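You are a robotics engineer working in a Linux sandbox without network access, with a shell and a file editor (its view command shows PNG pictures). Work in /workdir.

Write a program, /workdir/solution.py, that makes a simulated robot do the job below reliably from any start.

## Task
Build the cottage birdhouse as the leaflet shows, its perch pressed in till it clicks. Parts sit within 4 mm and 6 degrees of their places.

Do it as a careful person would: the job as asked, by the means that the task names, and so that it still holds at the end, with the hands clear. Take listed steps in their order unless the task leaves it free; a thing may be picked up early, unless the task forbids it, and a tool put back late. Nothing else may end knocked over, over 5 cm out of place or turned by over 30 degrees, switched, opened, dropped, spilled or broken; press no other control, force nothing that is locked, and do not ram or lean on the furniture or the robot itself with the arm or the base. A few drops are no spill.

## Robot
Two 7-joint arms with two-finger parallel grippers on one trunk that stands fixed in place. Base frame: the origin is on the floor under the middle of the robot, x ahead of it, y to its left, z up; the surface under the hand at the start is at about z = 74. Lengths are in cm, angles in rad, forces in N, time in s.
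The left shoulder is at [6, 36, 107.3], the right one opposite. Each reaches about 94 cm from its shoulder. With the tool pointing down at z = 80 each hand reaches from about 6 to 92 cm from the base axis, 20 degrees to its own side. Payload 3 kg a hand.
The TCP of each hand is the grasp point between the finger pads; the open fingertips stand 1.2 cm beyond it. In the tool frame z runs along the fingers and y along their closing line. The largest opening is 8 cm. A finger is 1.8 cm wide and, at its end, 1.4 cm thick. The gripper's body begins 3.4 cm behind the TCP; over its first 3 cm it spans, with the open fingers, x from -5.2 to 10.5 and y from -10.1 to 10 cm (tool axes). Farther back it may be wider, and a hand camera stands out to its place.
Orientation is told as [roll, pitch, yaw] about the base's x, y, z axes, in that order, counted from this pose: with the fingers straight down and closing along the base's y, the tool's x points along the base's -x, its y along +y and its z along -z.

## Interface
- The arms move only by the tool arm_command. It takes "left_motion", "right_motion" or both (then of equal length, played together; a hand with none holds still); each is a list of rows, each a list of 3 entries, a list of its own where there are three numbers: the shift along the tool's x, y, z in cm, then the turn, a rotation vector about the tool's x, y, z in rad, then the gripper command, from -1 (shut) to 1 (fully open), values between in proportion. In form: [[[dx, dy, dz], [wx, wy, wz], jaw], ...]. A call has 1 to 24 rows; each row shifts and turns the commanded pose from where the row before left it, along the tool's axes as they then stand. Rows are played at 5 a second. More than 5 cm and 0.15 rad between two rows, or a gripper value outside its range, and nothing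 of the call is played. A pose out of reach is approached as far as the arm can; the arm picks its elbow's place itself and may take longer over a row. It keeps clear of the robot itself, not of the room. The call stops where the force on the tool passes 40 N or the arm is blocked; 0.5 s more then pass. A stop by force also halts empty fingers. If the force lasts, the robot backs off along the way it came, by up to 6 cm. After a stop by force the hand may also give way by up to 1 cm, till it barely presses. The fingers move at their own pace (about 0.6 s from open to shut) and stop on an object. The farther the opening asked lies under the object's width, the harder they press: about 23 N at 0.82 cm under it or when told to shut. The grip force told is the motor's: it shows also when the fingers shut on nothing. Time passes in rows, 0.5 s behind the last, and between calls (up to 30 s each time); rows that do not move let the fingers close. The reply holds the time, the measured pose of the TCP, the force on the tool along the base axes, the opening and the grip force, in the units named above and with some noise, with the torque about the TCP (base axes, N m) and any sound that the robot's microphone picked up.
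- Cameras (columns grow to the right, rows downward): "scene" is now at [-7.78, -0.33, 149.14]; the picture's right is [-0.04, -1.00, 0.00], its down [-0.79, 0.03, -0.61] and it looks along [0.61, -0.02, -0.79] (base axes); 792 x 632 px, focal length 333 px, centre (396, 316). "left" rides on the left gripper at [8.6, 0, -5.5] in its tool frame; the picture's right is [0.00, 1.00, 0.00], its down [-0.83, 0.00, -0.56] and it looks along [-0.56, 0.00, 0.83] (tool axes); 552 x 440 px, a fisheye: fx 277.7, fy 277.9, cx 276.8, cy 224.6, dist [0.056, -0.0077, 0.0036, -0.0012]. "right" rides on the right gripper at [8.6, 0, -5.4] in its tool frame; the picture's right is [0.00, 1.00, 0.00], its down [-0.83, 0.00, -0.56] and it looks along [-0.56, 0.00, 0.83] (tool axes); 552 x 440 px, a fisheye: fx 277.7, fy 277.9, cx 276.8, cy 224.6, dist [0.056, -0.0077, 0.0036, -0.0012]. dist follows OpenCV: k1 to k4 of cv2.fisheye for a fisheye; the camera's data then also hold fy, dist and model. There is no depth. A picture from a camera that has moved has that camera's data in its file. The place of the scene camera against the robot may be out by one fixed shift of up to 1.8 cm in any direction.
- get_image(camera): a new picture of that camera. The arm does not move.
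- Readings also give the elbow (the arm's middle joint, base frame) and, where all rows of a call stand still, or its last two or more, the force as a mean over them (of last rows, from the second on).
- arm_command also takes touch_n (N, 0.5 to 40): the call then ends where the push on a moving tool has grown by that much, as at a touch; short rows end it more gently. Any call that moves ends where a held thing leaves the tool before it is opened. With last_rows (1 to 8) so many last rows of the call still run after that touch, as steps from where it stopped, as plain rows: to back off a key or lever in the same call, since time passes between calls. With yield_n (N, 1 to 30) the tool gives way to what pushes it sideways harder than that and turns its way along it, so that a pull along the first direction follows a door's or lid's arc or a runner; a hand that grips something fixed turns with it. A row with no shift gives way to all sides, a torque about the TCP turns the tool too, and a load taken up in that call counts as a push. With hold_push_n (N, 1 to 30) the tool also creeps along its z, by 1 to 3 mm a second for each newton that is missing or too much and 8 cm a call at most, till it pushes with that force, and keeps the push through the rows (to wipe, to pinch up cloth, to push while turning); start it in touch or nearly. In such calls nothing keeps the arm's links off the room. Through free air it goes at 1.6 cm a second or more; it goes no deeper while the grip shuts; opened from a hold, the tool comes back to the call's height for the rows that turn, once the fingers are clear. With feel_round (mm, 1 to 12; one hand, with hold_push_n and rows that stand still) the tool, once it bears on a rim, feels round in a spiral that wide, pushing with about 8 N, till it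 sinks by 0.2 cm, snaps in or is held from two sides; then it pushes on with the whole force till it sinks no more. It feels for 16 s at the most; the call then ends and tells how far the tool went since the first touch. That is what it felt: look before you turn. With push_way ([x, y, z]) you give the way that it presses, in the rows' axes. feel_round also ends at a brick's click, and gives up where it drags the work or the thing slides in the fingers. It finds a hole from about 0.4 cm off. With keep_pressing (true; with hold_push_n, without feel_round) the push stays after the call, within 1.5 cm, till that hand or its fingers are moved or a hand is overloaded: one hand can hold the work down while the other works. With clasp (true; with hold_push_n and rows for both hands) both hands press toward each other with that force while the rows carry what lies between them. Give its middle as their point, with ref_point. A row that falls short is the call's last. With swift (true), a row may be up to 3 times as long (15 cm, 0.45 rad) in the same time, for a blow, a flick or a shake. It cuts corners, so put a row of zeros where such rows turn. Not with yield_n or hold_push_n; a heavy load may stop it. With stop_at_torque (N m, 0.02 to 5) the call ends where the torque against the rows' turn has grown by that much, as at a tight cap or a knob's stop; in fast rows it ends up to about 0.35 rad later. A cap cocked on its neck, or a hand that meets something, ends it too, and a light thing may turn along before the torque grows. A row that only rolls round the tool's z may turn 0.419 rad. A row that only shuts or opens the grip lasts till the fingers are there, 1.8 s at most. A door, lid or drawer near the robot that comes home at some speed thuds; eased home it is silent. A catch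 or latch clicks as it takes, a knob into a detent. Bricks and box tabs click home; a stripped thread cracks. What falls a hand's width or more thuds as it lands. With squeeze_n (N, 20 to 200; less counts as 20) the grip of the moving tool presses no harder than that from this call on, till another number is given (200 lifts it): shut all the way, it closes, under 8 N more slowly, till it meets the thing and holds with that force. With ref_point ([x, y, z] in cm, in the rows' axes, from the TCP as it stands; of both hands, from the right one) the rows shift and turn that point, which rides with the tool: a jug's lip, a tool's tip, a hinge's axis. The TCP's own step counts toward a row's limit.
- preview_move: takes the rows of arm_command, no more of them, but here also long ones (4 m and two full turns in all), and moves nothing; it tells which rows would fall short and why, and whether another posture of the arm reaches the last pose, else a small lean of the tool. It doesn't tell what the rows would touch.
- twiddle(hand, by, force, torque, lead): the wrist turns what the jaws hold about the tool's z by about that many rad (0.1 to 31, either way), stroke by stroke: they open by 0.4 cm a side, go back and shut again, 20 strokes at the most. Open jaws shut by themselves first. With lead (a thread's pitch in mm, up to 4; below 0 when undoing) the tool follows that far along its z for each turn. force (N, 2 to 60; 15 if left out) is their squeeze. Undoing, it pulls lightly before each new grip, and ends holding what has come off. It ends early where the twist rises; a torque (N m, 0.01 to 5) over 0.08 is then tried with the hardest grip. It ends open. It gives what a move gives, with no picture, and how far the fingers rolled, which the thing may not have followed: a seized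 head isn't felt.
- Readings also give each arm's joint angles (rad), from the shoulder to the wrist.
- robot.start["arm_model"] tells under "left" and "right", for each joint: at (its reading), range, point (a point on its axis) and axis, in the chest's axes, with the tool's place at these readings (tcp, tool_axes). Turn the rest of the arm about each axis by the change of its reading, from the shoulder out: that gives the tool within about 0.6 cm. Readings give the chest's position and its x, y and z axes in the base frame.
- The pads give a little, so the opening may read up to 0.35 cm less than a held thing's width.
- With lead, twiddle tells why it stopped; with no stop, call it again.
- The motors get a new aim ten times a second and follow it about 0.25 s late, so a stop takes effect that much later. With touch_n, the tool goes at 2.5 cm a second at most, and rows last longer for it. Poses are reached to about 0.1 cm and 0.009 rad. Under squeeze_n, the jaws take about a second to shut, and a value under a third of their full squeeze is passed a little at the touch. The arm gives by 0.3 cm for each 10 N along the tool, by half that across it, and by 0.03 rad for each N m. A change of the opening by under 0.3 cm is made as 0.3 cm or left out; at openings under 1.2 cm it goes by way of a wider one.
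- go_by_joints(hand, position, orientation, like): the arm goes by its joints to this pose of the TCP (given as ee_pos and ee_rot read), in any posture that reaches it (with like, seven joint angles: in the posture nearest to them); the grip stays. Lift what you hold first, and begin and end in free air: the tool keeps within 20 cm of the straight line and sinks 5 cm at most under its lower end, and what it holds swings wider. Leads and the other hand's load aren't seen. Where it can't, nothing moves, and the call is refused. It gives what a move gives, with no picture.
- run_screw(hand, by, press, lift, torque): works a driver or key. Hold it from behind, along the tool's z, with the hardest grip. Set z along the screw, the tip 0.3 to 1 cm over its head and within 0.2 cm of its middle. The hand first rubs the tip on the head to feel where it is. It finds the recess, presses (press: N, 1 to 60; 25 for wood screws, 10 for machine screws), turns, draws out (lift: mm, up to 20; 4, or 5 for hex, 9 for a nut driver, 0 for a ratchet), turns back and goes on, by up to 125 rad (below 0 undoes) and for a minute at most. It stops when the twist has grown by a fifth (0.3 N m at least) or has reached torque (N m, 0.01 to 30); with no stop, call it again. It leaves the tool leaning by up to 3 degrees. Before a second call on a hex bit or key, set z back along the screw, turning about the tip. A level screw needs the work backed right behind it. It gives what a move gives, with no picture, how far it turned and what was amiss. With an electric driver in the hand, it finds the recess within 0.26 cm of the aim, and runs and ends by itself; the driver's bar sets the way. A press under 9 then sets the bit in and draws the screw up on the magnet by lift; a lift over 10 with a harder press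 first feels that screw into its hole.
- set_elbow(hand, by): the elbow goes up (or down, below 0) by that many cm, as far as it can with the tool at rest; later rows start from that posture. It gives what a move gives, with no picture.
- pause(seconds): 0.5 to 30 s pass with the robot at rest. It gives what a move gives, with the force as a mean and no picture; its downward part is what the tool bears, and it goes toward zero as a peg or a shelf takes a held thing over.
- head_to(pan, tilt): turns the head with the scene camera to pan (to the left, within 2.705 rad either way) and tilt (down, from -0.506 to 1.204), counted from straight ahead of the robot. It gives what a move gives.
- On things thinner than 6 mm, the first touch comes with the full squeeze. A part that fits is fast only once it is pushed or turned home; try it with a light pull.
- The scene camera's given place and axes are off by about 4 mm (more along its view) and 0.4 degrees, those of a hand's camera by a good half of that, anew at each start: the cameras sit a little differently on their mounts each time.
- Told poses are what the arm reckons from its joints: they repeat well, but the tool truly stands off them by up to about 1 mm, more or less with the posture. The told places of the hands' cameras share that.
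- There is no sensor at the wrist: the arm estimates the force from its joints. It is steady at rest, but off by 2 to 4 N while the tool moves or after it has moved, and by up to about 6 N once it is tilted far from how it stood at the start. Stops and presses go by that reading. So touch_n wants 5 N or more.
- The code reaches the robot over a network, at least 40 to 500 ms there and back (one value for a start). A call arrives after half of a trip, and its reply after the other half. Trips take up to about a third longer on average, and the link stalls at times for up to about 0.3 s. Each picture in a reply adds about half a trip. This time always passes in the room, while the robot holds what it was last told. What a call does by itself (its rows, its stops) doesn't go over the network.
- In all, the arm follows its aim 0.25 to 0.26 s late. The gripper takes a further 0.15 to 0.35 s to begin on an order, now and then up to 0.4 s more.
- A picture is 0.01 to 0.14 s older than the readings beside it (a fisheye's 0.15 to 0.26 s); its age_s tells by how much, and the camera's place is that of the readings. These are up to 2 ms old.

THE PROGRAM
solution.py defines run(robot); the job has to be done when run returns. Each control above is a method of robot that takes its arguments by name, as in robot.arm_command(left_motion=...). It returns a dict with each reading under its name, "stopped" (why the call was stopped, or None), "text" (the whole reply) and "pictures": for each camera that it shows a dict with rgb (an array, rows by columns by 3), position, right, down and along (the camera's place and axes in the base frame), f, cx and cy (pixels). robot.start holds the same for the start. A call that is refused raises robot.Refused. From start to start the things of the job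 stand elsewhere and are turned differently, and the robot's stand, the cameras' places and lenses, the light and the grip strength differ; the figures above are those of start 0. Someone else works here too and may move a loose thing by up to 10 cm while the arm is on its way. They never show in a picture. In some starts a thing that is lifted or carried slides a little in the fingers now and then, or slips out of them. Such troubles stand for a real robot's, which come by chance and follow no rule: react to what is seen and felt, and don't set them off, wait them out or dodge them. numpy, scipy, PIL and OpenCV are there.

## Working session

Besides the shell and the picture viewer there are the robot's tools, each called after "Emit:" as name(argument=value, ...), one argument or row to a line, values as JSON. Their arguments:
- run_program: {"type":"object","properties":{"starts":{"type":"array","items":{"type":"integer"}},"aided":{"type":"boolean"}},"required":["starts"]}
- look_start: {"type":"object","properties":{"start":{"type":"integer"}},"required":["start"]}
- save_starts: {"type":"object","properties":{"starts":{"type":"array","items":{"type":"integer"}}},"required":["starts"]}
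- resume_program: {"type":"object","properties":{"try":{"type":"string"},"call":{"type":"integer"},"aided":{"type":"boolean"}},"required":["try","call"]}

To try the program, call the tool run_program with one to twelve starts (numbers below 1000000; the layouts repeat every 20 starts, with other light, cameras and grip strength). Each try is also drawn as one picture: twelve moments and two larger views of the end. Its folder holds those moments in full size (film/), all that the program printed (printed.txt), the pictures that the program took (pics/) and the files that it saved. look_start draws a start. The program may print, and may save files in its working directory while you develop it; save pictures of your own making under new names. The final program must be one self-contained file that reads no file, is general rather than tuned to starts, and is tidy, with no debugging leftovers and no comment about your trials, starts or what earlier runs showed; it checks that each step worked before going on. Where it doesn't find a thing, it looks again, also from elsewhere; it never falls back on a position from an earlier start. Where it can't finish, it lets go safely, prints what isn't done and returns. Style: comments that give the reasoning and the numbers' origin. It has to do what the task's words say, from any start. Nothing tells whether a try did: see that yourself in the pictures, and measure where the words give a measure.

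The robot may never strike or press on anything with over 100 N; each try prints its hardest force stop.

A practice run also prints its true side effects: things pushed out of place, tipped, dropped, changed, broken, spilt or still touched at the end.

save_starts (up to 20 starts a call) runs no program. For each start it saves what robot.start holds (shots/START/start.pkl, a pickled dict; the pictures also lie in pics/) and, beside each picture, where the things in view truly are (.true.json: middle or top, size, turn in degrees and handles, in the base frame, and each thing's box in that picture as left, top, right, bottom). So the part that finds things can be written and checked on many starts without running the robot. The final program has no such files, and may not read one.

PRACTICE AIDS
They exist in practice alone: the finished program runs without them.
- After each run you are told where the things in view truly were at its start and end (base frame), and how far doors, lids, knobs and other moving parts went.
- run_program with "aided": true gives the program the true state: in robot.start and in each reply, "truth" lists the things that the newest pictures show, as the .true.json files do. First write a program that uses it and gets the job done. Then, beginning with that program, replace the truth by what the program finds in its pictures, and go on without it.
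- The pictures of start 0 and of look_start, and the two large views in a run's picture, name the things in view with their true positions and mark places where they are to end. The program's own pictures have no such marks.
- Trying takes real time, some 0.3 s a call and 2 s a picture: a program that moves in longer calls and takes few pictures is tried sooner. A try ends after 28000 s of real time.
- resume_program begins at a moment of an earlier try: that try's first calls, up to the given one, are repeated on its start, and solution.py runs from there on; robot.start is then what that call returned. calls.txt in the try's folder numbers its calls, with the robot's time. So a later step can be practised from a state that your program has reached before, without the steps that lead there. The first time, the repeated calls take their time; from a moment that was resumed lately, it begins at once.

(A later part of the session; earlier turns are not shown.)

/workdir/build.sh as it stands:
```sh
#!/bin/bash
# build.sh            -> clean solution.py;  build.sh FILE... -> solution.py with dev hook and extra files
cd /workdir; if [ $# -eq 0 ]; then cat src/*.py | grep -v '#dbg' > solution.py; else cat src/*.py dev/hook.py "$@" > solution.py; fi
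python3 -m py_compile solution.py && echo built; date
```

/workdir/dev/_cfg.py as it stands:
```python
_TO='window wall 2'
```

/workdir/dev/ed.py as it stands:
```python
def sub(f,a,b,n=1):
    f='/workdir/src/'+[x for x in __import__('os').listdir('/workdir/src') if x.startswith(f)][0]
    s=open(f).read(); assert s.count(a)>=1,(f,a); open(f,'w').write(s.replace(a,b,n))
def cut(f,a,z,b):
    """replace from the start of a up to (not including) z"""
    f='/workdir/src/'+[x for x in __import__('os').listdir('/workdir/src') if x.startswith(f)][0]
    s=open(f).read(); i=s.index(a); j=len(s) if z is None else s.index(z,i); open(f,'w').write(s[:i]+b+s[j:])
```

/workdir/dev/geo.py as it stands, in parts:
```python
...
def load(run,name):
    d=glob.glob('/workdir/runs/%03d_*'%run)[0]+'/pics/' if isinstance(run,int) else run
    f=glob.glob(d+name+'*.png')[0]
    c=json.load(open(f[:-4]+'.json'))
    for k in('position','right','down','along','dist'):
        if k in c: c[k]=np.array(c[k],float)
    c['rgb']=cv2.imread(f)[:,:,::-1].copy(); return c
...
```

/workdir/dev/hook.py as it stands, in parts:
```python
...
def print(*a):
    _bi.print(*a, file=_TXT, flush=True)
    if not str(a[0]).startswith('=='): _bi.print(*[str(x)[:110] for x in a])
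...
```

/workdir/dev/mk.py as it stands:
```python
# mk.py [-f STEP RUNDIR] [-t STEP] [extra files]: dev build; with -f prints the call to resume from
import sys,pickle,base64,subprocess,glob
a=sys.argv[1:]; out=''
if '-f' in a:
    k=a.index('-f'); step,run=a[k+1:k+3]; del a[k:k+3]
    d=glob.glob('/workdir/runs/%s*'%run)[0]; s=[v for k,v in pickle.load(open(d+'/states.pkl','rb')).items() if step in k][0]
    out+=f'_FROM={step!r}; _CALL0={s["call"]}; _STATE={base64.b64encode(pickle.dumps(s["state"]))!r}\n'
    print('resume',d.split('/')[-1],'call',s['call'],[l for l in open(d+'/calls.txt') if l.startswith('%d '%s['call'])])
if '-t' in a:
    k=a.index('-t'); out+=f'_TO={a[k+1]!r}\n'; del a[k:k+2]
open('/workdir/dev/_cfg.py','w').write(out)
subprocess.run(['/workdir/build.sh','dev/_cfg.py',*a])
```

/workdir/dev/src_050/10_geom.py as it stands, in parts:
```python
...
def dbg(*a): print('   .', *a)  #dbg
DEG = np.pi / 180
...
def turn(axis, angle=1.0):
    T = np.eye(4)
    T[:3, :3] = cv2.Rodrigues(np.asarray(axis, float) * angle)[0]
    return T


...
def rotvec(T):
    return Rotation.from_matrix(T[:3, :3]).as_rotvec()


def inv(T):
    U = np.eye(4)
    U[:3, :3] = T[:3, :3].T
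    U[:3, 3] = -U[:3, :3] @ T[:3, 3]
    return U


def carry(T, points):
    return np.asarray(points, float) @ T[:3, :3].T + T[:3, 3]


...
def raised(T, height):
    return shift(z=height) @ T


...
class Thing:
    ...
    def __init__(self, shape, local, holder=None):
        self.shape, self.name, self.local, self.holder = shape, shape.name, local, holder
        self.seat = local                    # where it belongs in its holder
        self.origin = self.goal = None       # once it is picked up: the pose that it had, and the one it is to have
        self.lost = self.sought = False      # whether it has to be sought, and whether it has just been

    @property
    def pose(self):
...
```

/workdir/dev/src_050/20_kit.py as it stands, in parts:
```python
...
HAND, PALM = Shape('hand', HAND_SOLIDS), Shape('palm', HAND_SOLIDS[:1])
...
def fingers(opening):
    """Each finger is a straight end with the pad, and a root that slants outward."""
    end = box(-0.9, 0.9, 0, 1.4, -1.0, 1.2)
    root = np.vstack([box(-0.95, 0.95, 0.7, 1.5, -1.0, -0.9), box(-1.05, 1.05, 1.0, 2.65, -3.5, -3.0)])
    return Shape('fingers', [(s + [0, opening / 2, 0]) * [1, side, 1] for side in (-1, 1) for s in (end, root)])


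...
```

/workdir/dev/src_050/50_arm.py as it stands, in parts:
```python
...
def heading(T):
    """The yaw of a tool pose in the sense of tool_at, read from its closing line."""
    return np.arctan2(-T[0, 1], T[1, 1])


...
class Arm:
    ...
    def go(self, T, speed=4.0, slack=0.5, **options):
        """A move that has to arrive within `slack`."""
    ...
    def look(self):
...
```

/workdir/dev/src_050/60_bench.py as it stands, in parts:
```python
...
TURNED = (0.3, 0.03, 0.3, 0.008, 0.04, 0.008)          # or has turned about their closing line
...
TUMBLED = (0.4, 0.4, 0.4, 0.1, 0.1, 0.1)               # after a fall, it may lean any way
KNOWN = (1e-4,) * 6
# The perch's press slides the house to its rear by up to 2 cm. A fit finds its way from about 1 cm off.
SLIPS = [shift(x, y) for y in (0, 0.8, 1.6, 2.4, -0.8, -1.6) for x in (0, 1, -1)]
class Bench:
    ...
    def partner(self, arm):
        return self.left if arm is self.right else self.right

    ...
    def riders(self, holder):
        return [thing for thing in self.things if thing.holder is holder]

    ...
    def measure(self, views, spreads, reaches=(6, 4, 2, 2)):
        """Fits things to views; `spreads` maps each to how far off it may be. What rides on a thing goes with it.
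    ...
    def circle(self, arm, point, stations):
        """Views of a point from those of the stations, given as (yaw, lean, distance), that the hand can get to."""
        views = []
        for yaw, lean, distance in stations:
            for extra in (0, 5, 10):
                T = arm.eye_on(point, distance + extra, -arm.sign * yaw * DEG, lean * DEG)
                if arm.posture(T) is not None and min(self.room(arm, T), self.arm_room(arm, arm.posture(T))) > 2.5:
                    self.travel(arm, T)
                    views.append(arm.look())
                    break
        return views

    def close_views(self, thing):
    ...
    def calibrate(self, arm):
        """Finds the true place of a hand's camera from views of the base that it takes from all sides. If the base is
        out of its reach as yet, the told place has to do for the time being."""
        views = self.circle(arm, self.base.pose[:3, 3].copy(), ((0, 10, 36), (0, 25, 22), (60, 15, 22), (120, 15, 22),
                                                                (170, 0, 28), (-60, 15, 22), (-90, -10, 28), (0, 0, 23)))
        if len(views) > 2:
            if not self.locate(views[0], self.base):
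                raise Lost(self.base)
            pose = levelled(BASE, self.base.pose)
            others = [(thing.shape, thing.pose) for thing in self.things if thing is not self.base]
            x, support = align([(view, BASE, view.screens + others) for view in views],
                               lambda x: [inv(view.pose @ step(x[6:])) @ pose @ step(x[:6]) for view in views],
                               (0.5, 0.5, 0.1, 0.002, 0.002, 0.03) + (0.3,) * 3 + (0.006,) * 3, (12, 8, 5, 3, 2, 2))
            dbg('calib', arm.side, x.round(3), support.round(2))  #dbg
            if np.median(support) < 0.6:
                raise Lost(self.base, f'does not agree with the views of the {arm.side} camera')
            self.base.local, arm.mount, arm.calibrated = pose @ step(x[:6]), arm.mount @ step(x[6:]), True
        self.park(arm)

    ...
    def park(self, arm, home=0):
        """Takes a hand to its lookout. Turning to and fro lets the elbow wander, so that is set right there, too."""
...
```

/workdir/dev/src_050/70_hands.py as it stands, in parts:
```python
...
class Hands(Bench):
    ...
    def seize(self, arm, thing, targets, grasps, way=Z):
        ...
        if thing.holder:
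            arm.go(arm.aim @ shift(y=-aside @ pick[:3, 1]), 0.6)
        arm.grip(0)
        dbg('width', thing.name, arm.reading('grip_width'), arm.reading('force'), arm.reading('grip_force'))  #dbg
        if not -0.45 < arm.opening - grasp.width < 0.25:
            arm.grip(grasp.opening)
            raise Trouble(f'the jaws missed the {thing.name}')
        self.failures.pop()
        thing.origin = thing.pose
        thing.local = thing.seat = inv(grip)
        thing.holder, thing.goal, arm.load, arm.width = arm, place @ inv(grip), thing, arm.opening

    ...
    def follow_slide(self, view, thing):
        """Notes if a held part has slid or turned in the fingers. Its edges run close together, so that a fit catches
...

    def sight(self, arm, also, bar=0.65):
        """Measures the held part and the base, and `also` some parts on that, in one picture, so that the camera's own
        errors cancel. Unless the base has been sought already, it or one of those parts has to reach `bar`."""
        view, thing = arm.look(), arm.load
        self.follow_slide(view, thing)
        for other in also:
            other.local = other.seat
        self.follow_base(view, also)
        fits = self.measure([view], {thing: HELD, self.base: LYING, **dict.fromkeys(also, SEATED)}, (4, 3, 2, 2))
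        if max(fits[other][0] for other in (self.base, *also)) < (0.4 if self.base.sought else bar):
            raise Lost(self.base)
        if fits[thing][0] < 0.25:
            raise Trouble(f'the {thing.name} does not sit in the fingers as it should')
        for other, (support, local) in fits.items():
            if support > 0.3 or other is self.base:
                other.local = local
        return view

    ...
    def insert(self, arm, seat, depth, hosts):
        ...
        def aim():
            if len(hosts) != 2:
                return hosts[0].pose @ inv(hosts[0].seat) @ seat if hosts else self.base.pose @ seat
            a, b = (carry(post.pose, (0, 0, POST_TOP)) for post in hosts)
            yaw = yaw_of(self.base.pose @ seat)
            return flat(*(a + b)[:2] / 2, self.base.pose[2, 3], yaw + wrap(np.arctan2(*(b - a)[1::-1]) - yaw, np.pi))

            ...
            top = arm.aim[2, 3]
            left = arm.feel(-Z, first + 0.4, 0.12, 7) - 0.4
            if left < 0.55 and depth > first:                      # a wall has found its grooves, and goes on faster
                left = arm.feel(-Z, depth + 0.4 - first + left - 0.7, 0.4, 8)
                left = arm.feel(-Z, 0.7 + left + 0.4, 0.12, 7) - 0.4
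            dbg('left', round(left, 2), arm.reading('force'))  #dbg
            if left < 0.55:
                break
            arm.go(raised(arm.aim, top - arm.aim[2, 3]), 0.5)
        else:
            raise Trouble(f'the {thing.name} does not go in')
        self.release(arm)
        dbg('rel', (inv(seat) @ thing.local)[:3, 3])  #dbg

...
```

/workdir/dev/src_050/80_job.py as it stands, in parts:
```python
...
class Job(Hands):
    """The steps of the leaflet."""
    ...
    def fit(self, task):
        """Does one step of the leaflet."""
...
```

View /workdir/runs/052_start399/film.png

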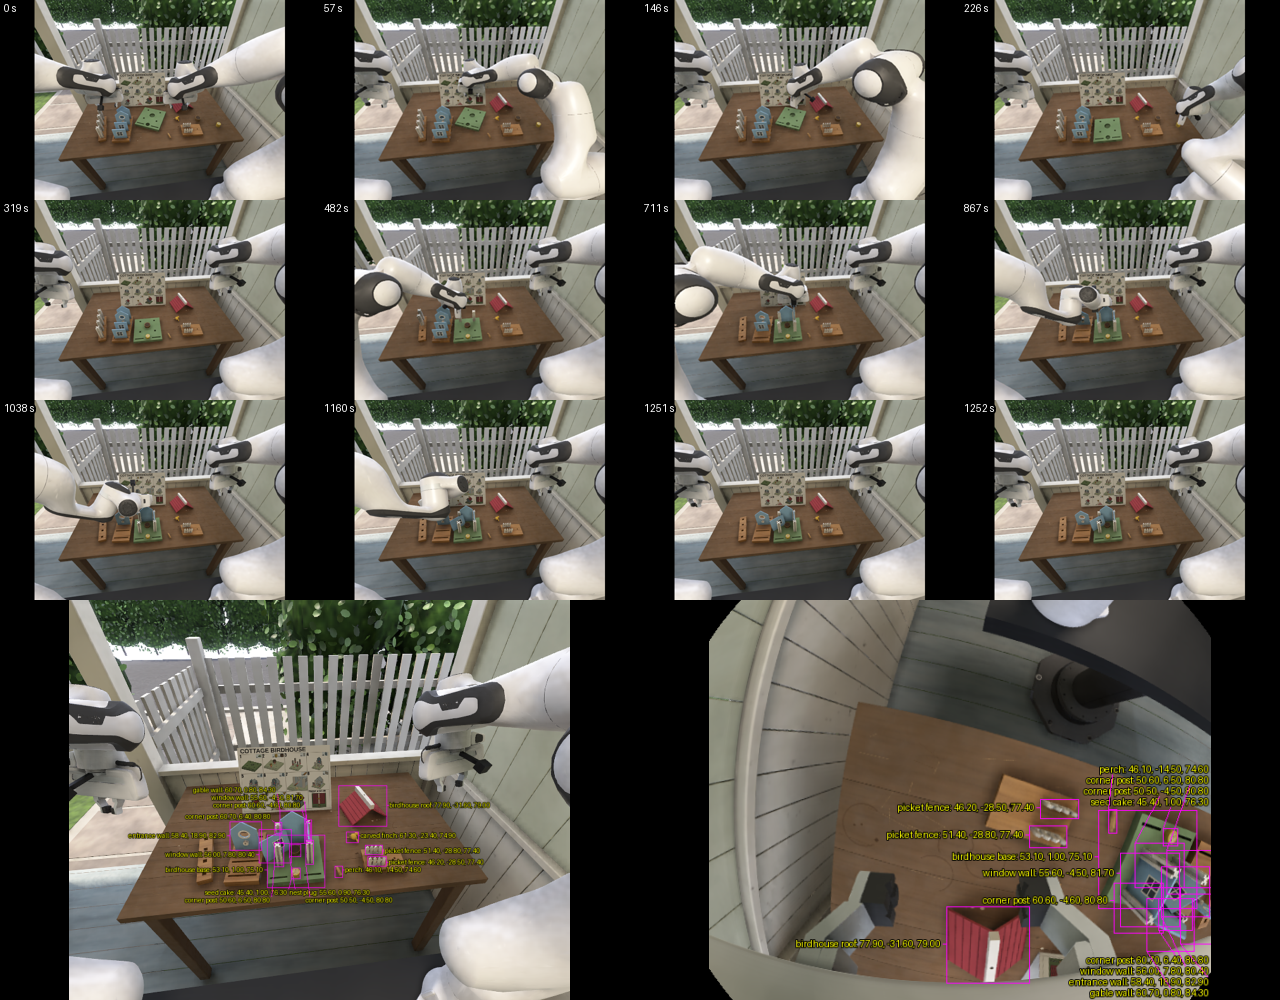

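```bash
cd /workdir; cat > /tmp/v399.py <<'E'
import glob,os,cv2,json,numpy as np
fs=sorted(glob.glob('runs/052_start399/pics/*_left.png'),key=lambda f:int(os.path.basename(f).split('_')[0]))
for f in fs:
    n=int(os.path.basename(f).split('_')[0]); j=json.load(open(f[:-4]+'.json'))
    if n>380: print(n,j['position'],np.round(j['along'],3))
print([int(os.path.basename(f).split('_')[0]) for f in fs])
E
python3 /tmp/v399.py
```

```text
391 [60.64, 9.59, 101.62] [-0.005 -0.563 -0.826]
399 [47.3, 28.28, 96.73] [-0.03  -0.564 -0.825]
410 [63.99, -4.53, 105.01] [-0.563  0.005 -0.826]
414 [64.13, -4.61, 102.35] [-0.56   0.008 -0.828]
425 [64.16, -4.57, 97.23] [-0.562  0.008 -0.827]
434 [52.97, 20.15, 102.33] [ 0.005  0.1   -0.995]
445 [56.53, 6.55, 110.51] [ 0.1   -0.002 -0.995]
449 [56.7, 6.46, 108.85] [ 0.1   -0.001 -0.995]
453 [56.64, 6.45, 108.87] [ 0.1   -0.001 -0.995]
459 [56.75, 6.51, 108.96] [ 0.1   -0.001 -0.995]
464 [56.61, 6.4, 108.85] [ 0.1   -0.001 -0.995]
467 [56.78, 6.48, 108.99] [ 0.1   -0.001 -0.995]
472 [56.83, 6.47, 108.86] [ 0.1   -0.001 -0.995]
475 [56.73, 6.41, 108.83] [ 0.1   -0.001 -0.995]
479 [56.75, 6.4, 108.85] [ 0.1   -0.001 -0.995]
482 [56.68, 6.59, 108.9] [ 0.1   -0.001 -0.995]
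488 [56.81, 6.57, 108.96] [ 0.1   -0.002 -0.995]
491 [56.63, 6.42, 108.95] [ 0.1   -0.001 -0.995]
496 [56.73, 6.36, 108.93] [ 0.1   -0.001 -0.995]
499 [56.67, 6.54, 108.94] [ 0.1   -0.001 -0.995]
505 [56.7, 6.62, 109.03] [ 0.104 -0.004 -0.995]
508 [56.95, 6.45, 109.26] [ 0.103 -0.004 -0.995]
514 [57.03, 6.46, 109.2] [ 0.103 -0.004 -0.995]
517 [57.05, 6.62, 109.27] [ 0.103 -0.004 -0.995]
524 [56.98, 6.68, 109.21] [ 0.103 -0.004 -0.995]
527 [56.83, 6.56, 109.21] [ 0.104 -0.004 -0.995]
531 [53.84, 6.42, 109.52] [ 0.328 -0.002 -0.945]
537 [53.86, 6.45, 109.51] [ 0.331 -0.004 -0.944]
540 [54.23, 6.49, 109.61] [ 0.331 -0.004 -0.944]
546 [54.14, 6.46, 109.44] [ 0.331 -0.003 -0.944]
549 [53.86, 6.39, 109.55] [ 0.331 -0.003 -0.944]
555 [53.91, 6.37, 109.57] [ 0.323 -0.002 -0.946]
558 [54.03, 6.55, 109.63] [ 0.324 -0.002 -0.946]
564 [54.03, 6.59, 109.6] [ 0.324 -0.002 -0.946]
568 [52.86, 6.41, 109.62] [ 0.442  0.001 -0.897]
574 [52.85, 6.26, 109.66] [ 0.442  0.001 -0.897]
577 [52.92, 6.49, 109.66] [ 0.442  0.001 -0.897]
582 [52.9, 6.47, 109.63] [ 0.442  0.001 -0.897]
585 [52.71, 6.24, 109.7] [ 0.442  0.001 -0.897]
591 [52.72, 6.13, 109.66] [ 0.442  0.001 -0.897]
594 [52.71, 6.59, 109.68] [ 0.442  0.001 -0.897]
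601 [52.69, 6.49, 109.66] [ 0.442  0.001 -0.897]
604 [52.67, 6.23, 109.76] [ 0.442  0.001 -0.897]
610 [52.6, 6.2, 109.63] [ 0.442  0.001 -0.897]
613 [52.65, 6.5, 109.71] [ 0.442  0.001 -0.897]
619 [52.59, 6.59, 109.62] [ 0.442  0.001 -0.897]
622 [52.82, 6.2, 109.69] [ 0.442  0.001 -0.897]
628 [52.81, 6.13, 109.71] [ 0.442  0.001 -0.897]
631 [52.86, 6.52, 109.67] [ 0.442  0.001 -0.897]
637 [52.74, 6.58, 109.56] [ 0.442  0.001 -0.897]
641 [52.47, 6.38, 109.71] [ 0.442  0.001 -0.897]
647 [52.42, 6.34, 109.66] [ 0.442  0.001 -0.897]
650 [52.96, 6.4, 109.67] [ 0.442  0.001 -0.897]
660 [52.76, 6.59, 112.46] [ 0.441 -0.009 -0.898]
664 [52.7, 6.52, 109.68] [ 0.442 -0.003 -0.897]
670 [52.68, 6.52, 109.58] [ 0.441 -0.011 -0.897]
676 [52.74, 6.65, 109.7] [ 0.441 -0.011 -0.897]
682 [52.8, 6.66, 109.65] [ 0.441 -0.011 -0.897]
685 [52.64, 6.59, 109.67] [ 0.441 -0.01  -0.897]
691 [52.56, 6.67, 109.68] [ 0.441 -0.011 -0.897]
694 [52.73, 6.73, 109.67] [ 0.441 -0.011 -0.897]
700 [52.71, 6.73, 109.62] [ 0.441 -0.011 -0.897]
703 [52.69, 6.53, 109.7] [ 0.441 -0.011 -0.897]
709 [52.71, 6.56, 109.61] [ 0.441 -0.011 -0.897]
712 [52.84, 6.63, 109.73] [ 0.441 -0.011 -0.897]
718 [52.78, 6.75, 109.62] [ 0.441 -0.011 -0.897]
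721 [52.83, 6.56, 109.68] [ 0.441 -0.011 -0.897]
727 [52.81, 6.53, 109.61] [ 0.441 -0.011 -0.897]
730 [52.67, 6.68, 109.69] [ 0.441 -0.011 -0.897]
736 [52.62, 6.74, 109.6] [ 0.441 -0.011 -0.897]
740 [50.12, 6.42, 109.26] [ 0.624  0.002 -0.781]
743 [50.27, 6.23, 109.26] [ 0.624  0.002 -0.781]
777 [45.68, 18.04, 105.62] [ 0.162 -0.001 -0.987]
782 [40.8, 4.2, 100.85] [ 0.322  0.458 -0.829]
785 [40.84, 31.9, 100.81] [ 0.32  -0.463 -0.826]
790 [58.41, 27.41, 103.36] [-0.265 -0.312 -0.912]
[0, 9, 54, 192, 196, 202, 205, 210, 216, 221, 229, 241, 245, 252, 260, 272, 276, 281, 285, 291, 294, 300, 307, 319, 323, 329, 337, 349, 353, 359, 366, 376, 380, 391, 399, 410, 414, 425, 434, 445, 449, 453, 459, 464, 467, 472, 475, 479, 482, 488, 491, 496, 499, 505, 508, 514, 517, 524, 527, 531, 537, 540, 546, 549, 555, 558, 564, 568, 574, 577, 582, 585, 591, 594, 601, 604, 610, 613, 619, 622, 628, 631, 637, 641, 647, 650, 660, 664, 670, 676, 682, 685, 691, 694, 700, 703, 709, 712, 718, 721, 727, 730, 736, 740, 743, 777, 782, 785, 790]
```

```bash
cd /workdir && cat > /tmp/v399.py <<'E'
import glob,os,cv2,json,numpy as np
ims=[]
for n in (434,445,449,467,499,505,508,524,527,531,564,568,650,736,740):
    f=f'runs/052_start399/pics/{n}_left'
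    im=cv2.imread(f+'.png')[60:440,140:410]; im=cv2.rotate(cv2.resize(im,None,fx=1.15,fy=1.15,interpolation=cv2.INTER_CUBIC),cv2.ROTATE_180); cv2.putText(im,str(n),(5,20),0,.6,(0,255,255),2); ims.append(im)
cv2.imwrite('/tmp/s399.png',np.vstack([np.hstack(ims[k:k+5]) for k in (0,5,10)]))
E
python3 /tmp/v399.py
```

```text
(no output)
```

View /tmp/s399.png

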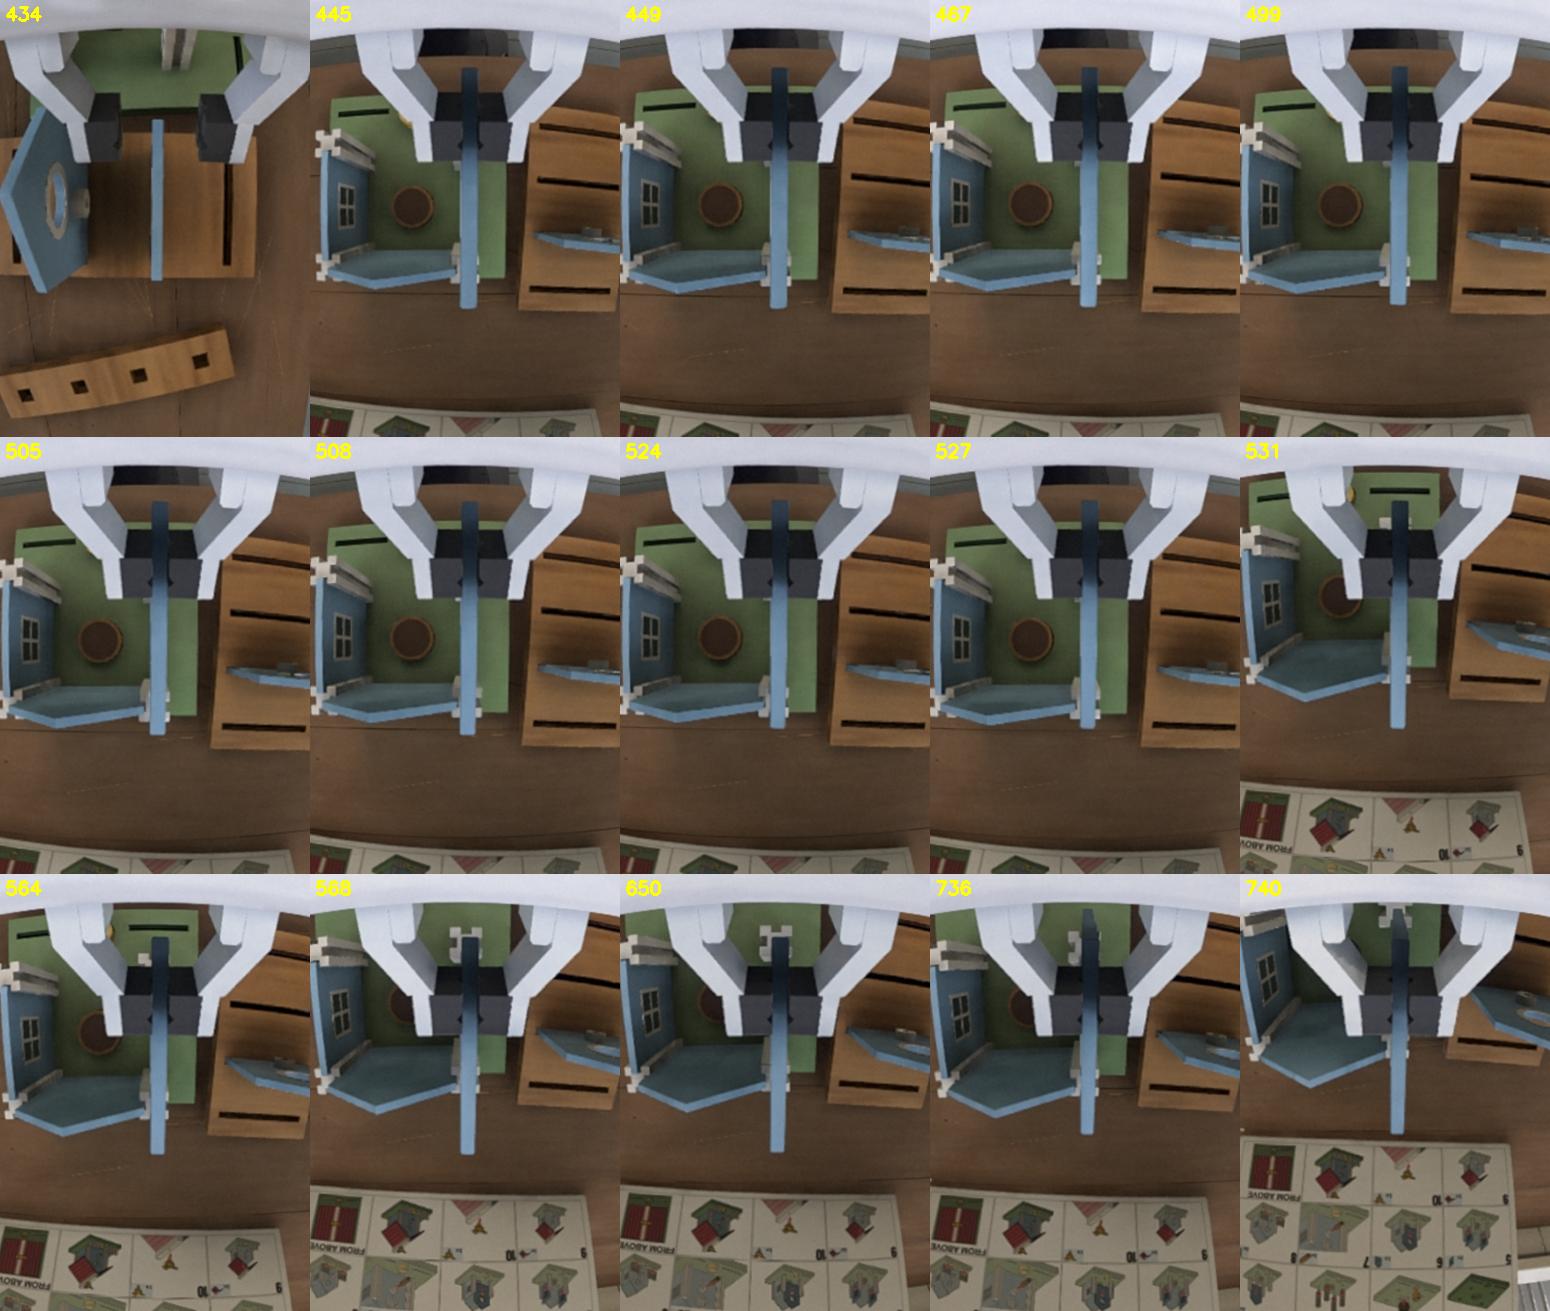

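```bash
cd /workdir && python3 - <<'E'
exec(open('dev/ed.py').read())
sub('10', """        self.lost = self.sought = False      # whether it has to be sought, and whether it has just been
""", """        self.lost = self.sought = False      # whether it has to be sought, and whether it has just been
        self.vouched = False                 # whether the other hand's camera has seen how it sits in the fingers
""")
sub('60', """KNOWN = (1e-4,) * 6
""", """RECKONED = (0.3, 0.3, 0.2, 0.003, 0.003, 0.01)         # as one arm has found it, it is a little off for the other
KNOWN = (1e-4,) * 6
""")
sub('60', '''        """Views of a point from those of the stations, given as (yaw, lean, distance), that the hand can get to."""
        views = []
''', '''        """Yields views of a point from those of the stations, given as (yaw, lean, distance), that the hand gets to."""
''')
sub('60', """                    views.append(arm.look())
                    break
        return views
""", """                    yield arm.look()
                    break
""")
sub('60', """        views = self.circle(arm, self.base.pose[:3, 3].copy(), ((0, 10, 36), (0, 25, 22), (60, 15, 22), (120, 15, 22),
                                                                (170, 0, 28), (-60, 15, 22), (-90, -10, 28), (0, 0, 23)))
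""", """        views = list(self.circle(arm, self.base.pose[:3, 3].copy(), (
            (0, 10, 36), (0, 25, 22), (60, 15, 22), (120, 15, 22), (170, 0, 28), (-60, 15, 22), (-90, -10, 28), (0, 0, 23))))
""".replace("""(
            (0, 10, 36), (0, 25, 22), (60, 15, 22), (120, 15, 22), (170, 0, 28), (-60, 15, 22), (-90, -10, 28), (0, 0, 23))))""",
"""(
            (0, 10, 36), (0, 25, 22), (60, 15, 22), (120, 15, 22),
            (170, 0, 28), (-60, 15, 22), (-90, -10, 28), (0, 0, 23))))"""))
sub('70', """        thing.origin = thing.pose
""", """        thing.origin, thing.vouched = thing.pose, False
""")
sub('70', '''    def sight(self, arm, also, bar=0.65):
''', '''    def look_at_face(self, arm, point):
        """A push that misses turns a wall in the fingers by about 0.03 rad, so that the next would miss by 3 mm more.
        Its own camera sees it edge-on and can't tell a turn from a slide, so the other hand has a look at its face."""
        thing, helper, house = arm.load, self.partner(arm), dict.fromkeys(self.riders(self.base), KNOWN)
        yaws = sorted((80, 55, 30), key=lambda yaw: -abs(np.sin(heading(arm.aim) + helper.sign * yaw * DEG)))
        thing.vouched = False
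        with contextlib.suppress(Trouble):   # without that view, the pushes go on as well as they can
            for view in self.circle(helper, point, itertools.product(yaws, (-15, 0), [36])):
                view.screens += [(HAND, arm.pose), (fingers(arm.opening), arm.pose)]
                seen, pose = self.measure([view], {self.base: RECKONED, **house}, (8, 5, 3, 2))[self.base]
                view.pose = self.base.pose @ inv(pose) @ view.pose
                fits = [self.measure([view], {thing: TURNED}, (9, 5, 3, 2))[thing]
                        for thing.local in [turn(Y, angle) @ thing.seat for angle in (0, 0.08, -0.08)]]
                support, local = max(fits, key=lambda fit: fit[0])
                dbg('face', getattr(view, 'n', ''), view.pose[:3, 3], round(seen, 2), (inv(self.base.pose) @ pose)[:3, 3], np.round([f[0] for f in fits], 2), 'foot', (inv(thing.seat) @ local)[:3, 3], 'turn', rotvec(inv(thing.seat) @ local))  #dbg
                if min(seen, support) > 0.6:
                    thing.seat, thing.vouched = local, True
                    break
        thing.local = thing.seat
        self.park(helper)

    def sight(self, arm, also, bar=0.65):
''')
sub('70', """        self.follow_slide(view, thing)
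        for other in also:
            other.local = other.seat
""", """        if not thing.vouched:
            self.follow_slide(view, thing)
        for other in (thing, *also):
            other.local = other.seat
""")
sub('70', """            arm.go(raised(arm.aim, top - arm.aim[2, 3]), 0.5)
        else:
""", """            arm.go(raised(arm.aim, top - arm.aim[2, 3]), 0.5)
            if depth > first:
                self.look_at_face(arm, carry(self.base.pose @ seat, (0, 0, depth)))
        else:
""")
E
grep -n "circle(" src/*.py | cut -c1-140
cat > dev/e21.py <<'E'

# experiment: the first push of each wall is made with a wrong idea of how it sits in the fingers
_fetch0, _fs0 = Job.fetch, Job.follow_slide
_ERR = [0.05, -0.05, 0.06, -0.06]
def _fetch(self, arm, thing, *a):
    _fetch0(self, arm, thing, *a)
    thing.local = thing.seat = turn(Y, _ERR.pop(0)) @ thing.seat
Job.fetch = _fetch
Job.follow_slide = lambda self, view, thing: None
E
python3 dev/mk.py -f "gable wall" 051 -t "entrance wall" dev/e21.py
```

```text
src/60_bench.py:250:    def circle(self, arm, point, stations):
src/60_bench.py:268:                views += self.circle(arm, point, ((0, 25, 30), (-55, 0, 30), (55, 0, 30), (130, 10, 30)))
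src/60_bench.py:293:        views = list(self.circle(arm, self.base.pose[:3, 3].copy(), (
src/70_hands.py:284:            for view in self.circle(helper, point, itertools.product(yaws, (-15, 0), [36])):
built
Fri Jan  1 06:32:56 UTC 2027
resume 051_start384 call 347 ['347 683.5 s pause\n']
```

Emit:
resume_program(
  try="051_start384",
  call=347,
)

```text
start 384: the program ran to its end; ended at 1048 s after 202 calls; force stops 0; side effects: none; picture: runs/053_start384/film.png
truly, at the start (base frame, cm): birdhouse base middle [65.0, -4.3, 75.1], turned -33.0 degrees; nest plug middle [46.6, -39.9, 75.5], turned -77.0 degrees; seed cake middle [40.0, -34.8, 75.5], turned 83.0 degrees; corner post middle [50.4, 47.5, 80.8], turned -113.0 degrees; corner post middle [55.7, 45.3, 80.8], turned -113.0 degrees; corner post middle [61.1, 43.0, 80.8], turned -113.0 degrees; corner post middle [66.4, 40.8, 80.8], turned -113.0 degrees; window wall middle [42.3, 25.5, 80.3], turned -84.0 degrees; window wall middle [48.2, 26.1, 80.3], turned -84.0 degrees; entrance wall middle [53.8, 26.7, 82.9], turned -84.0 degrees; gable wall middle [59.9, 27.4, 82.9], turned -84.0 degrees; picket fence middle [37.9, -20.0, 77.4], turned -81.0 degrees; picket fence middle [43.0, -19.2, 77.4], turned -81.0 degrees; birdhouse roof middle [75.1, -33.3, 79.0], turned -72.0 degrees; carved finch middle [54.4, -27.3, 74.9], turned 137.0 degrees; perch middle [45.1, -5.1, 74.6], turned -81.0 degrees
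truly, at the end (base frame, cm): birdhouse base middle [52.9, -1.0, 75.1], turned -90.0 degrees; nest plug middle [55.5, -1.0, 76.3], turned -29.0 degrees; seed cake middle [45.2, -1.1, 76.3], turned 177.0 degrees; corner post middle [60.5, -6.5, 80.8], turned -180.0 degrees; corner post middle [60.4, 4.5, 80.8], turned -179.0 degrees; corner post middle [50.5, -6.5, 80.8], turned 179.0 degrees; corner post middle [50.4, 4.4, 80.8], turned 90.0 degrees; window wall middle [55.5, -6.5, 81.7], turned -179.0 degrees; window wall middle [55.4, 4.4, 81.7], turned -180.0 degrees; entrance wall middle [50.0, -1.1, 84.3], turned -90.0 degrees; gable wall middle [60.4, -1.1, 84.3], turned -90.0 degrees; picket fence middle [37.9, -20.0, 77.4], turned -81.0 degrees; picket fence middle [43.0, -19.2, 77.4], turned -81.0 degrees; birdhouse roof middle [75.1, -33.3, 79.0], turned -72.0 degrees; carved finch middle [54.4, -27.3, 74.9], turned 137.0 degrees; perch middle [56.9, -48.1, 74.6], turned 90.0 degrees
Not done: the click of the perch
```

```bash
cd /workdir && ./build.sh; grep -E "^==|face|\. left|line_up|rel |detour|joints|^[a-z]" runs/053_start384/log.txt | cut -c1-200
```

```text
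built
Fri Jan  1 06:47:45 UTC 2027
== gable wall call 347 clock 683.5 683.5 cpu 1
   . line_up [-0.055 -0.089  0.003] [-0.005  0.005 -0.008]
   . left 1.34 [ 0.  -0.5  2.5]
   . face 3 [ 36.979 -14.549 110.408] 1.0 [-0.049  0.026 -0.118] [0.94 0.94 0.93] foot [0.752 0.01  0.065] turn [ 0.001 -0.059 -0.002]
   . line_up [ 0.022  0.679 -0.051] [ 0.052  0.005 -0.007]
   . line_up [ 0.06  -0.161  0.023] [-0.006 -0.001  0.004]
   . line_up [0.024 0.004 0.012] [-0.004 -0.001  0.004]
   . left 0.14 [-0.1 -0.9  8.7]
   . rel [-0.076  0.028  0.126]
== window wall 1 call 397 clock 769.8 739.6 cpu 4
   . line_up [ 0.096 -0.134  0.04 ] [-0.007 -0.003  0.005]
   . line_up [ 0.011 -0.03  -0.026] [-0.008 -0.003  0.005]
   . left 1.52 [-1.6 -1.1  2.7]
   . face 12 [ 50.713 -33.345 110.404] 1.0 [-0.092  0.006 -0.047] [0.9  0.89 0.9 ] foot [-0.425 -0.012 -0.13 ] turn [-0.001  0.043  0.   ]
   . line_up [-0.404  0.029  0.149] [-0.006  0.039  0.006]
   . line_up [0.057 0.029 0.019] [ 0.002 -0.003 -0.009]
   . left 0.11 [-1.2 -0.4  1.9]
   . rel [-0.037  0.017  0.098]
== window wall 2 call 450 clock 861.4 833.7 cpu 8
   . line_up [ 0.011  0.009 -0.029] [-0.001  0.002 -0.   ]
   . left 1.35 [-1.4 -0.3  1.9]
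   . face 19 [ 50.782 -22.37  110.469] 0.99 [-0.064 -0.052 -0.1  ] [0.97 0.97 0.96] foot [ 0.539 -0.043 -0.141] turn [-0.004 -0.056 -0.001]
   . line_up [ 0.57  -0.058  0.164] [-0.004 -0.055 -0.003]
   . line_up [ 0.072 -0.104  0.043] [ 0.001 -0.003  0.002]
   . left -0.07 [-0.3 -1.7  3. ]
   . rel [-0.03   0.042 -0.061]
== entrance wall call 498 clock 951.9 924.4 cpu 11
   . line_up [-0.009  0.013 -0.031] [ 0.005 -0.003 -0.   ]
   . left 1.14 [-0.9 -0.9  4.4]
   . face 26 [ 26.699 -14.771 110.119] 1.0 [-0.038  0.034 -0.115] [0.91 0.91 0.35] foot [-0.997  0.001  0.139] turn [-0.     0.064 -0.003]
   . line_up [-0.04  -1.015 -0.079] [-0.059 -0.002  0.001]
   . line_up [-0.006 -0.045  0.049] [ 0.002  0.002 -0.   ]
   . left -0.02 [-1.4 -0.7  2.1]
   . rel [0.005 0.077 0.062]
== perch call 546 clock 1039.4 1011.6 cpu 15
```

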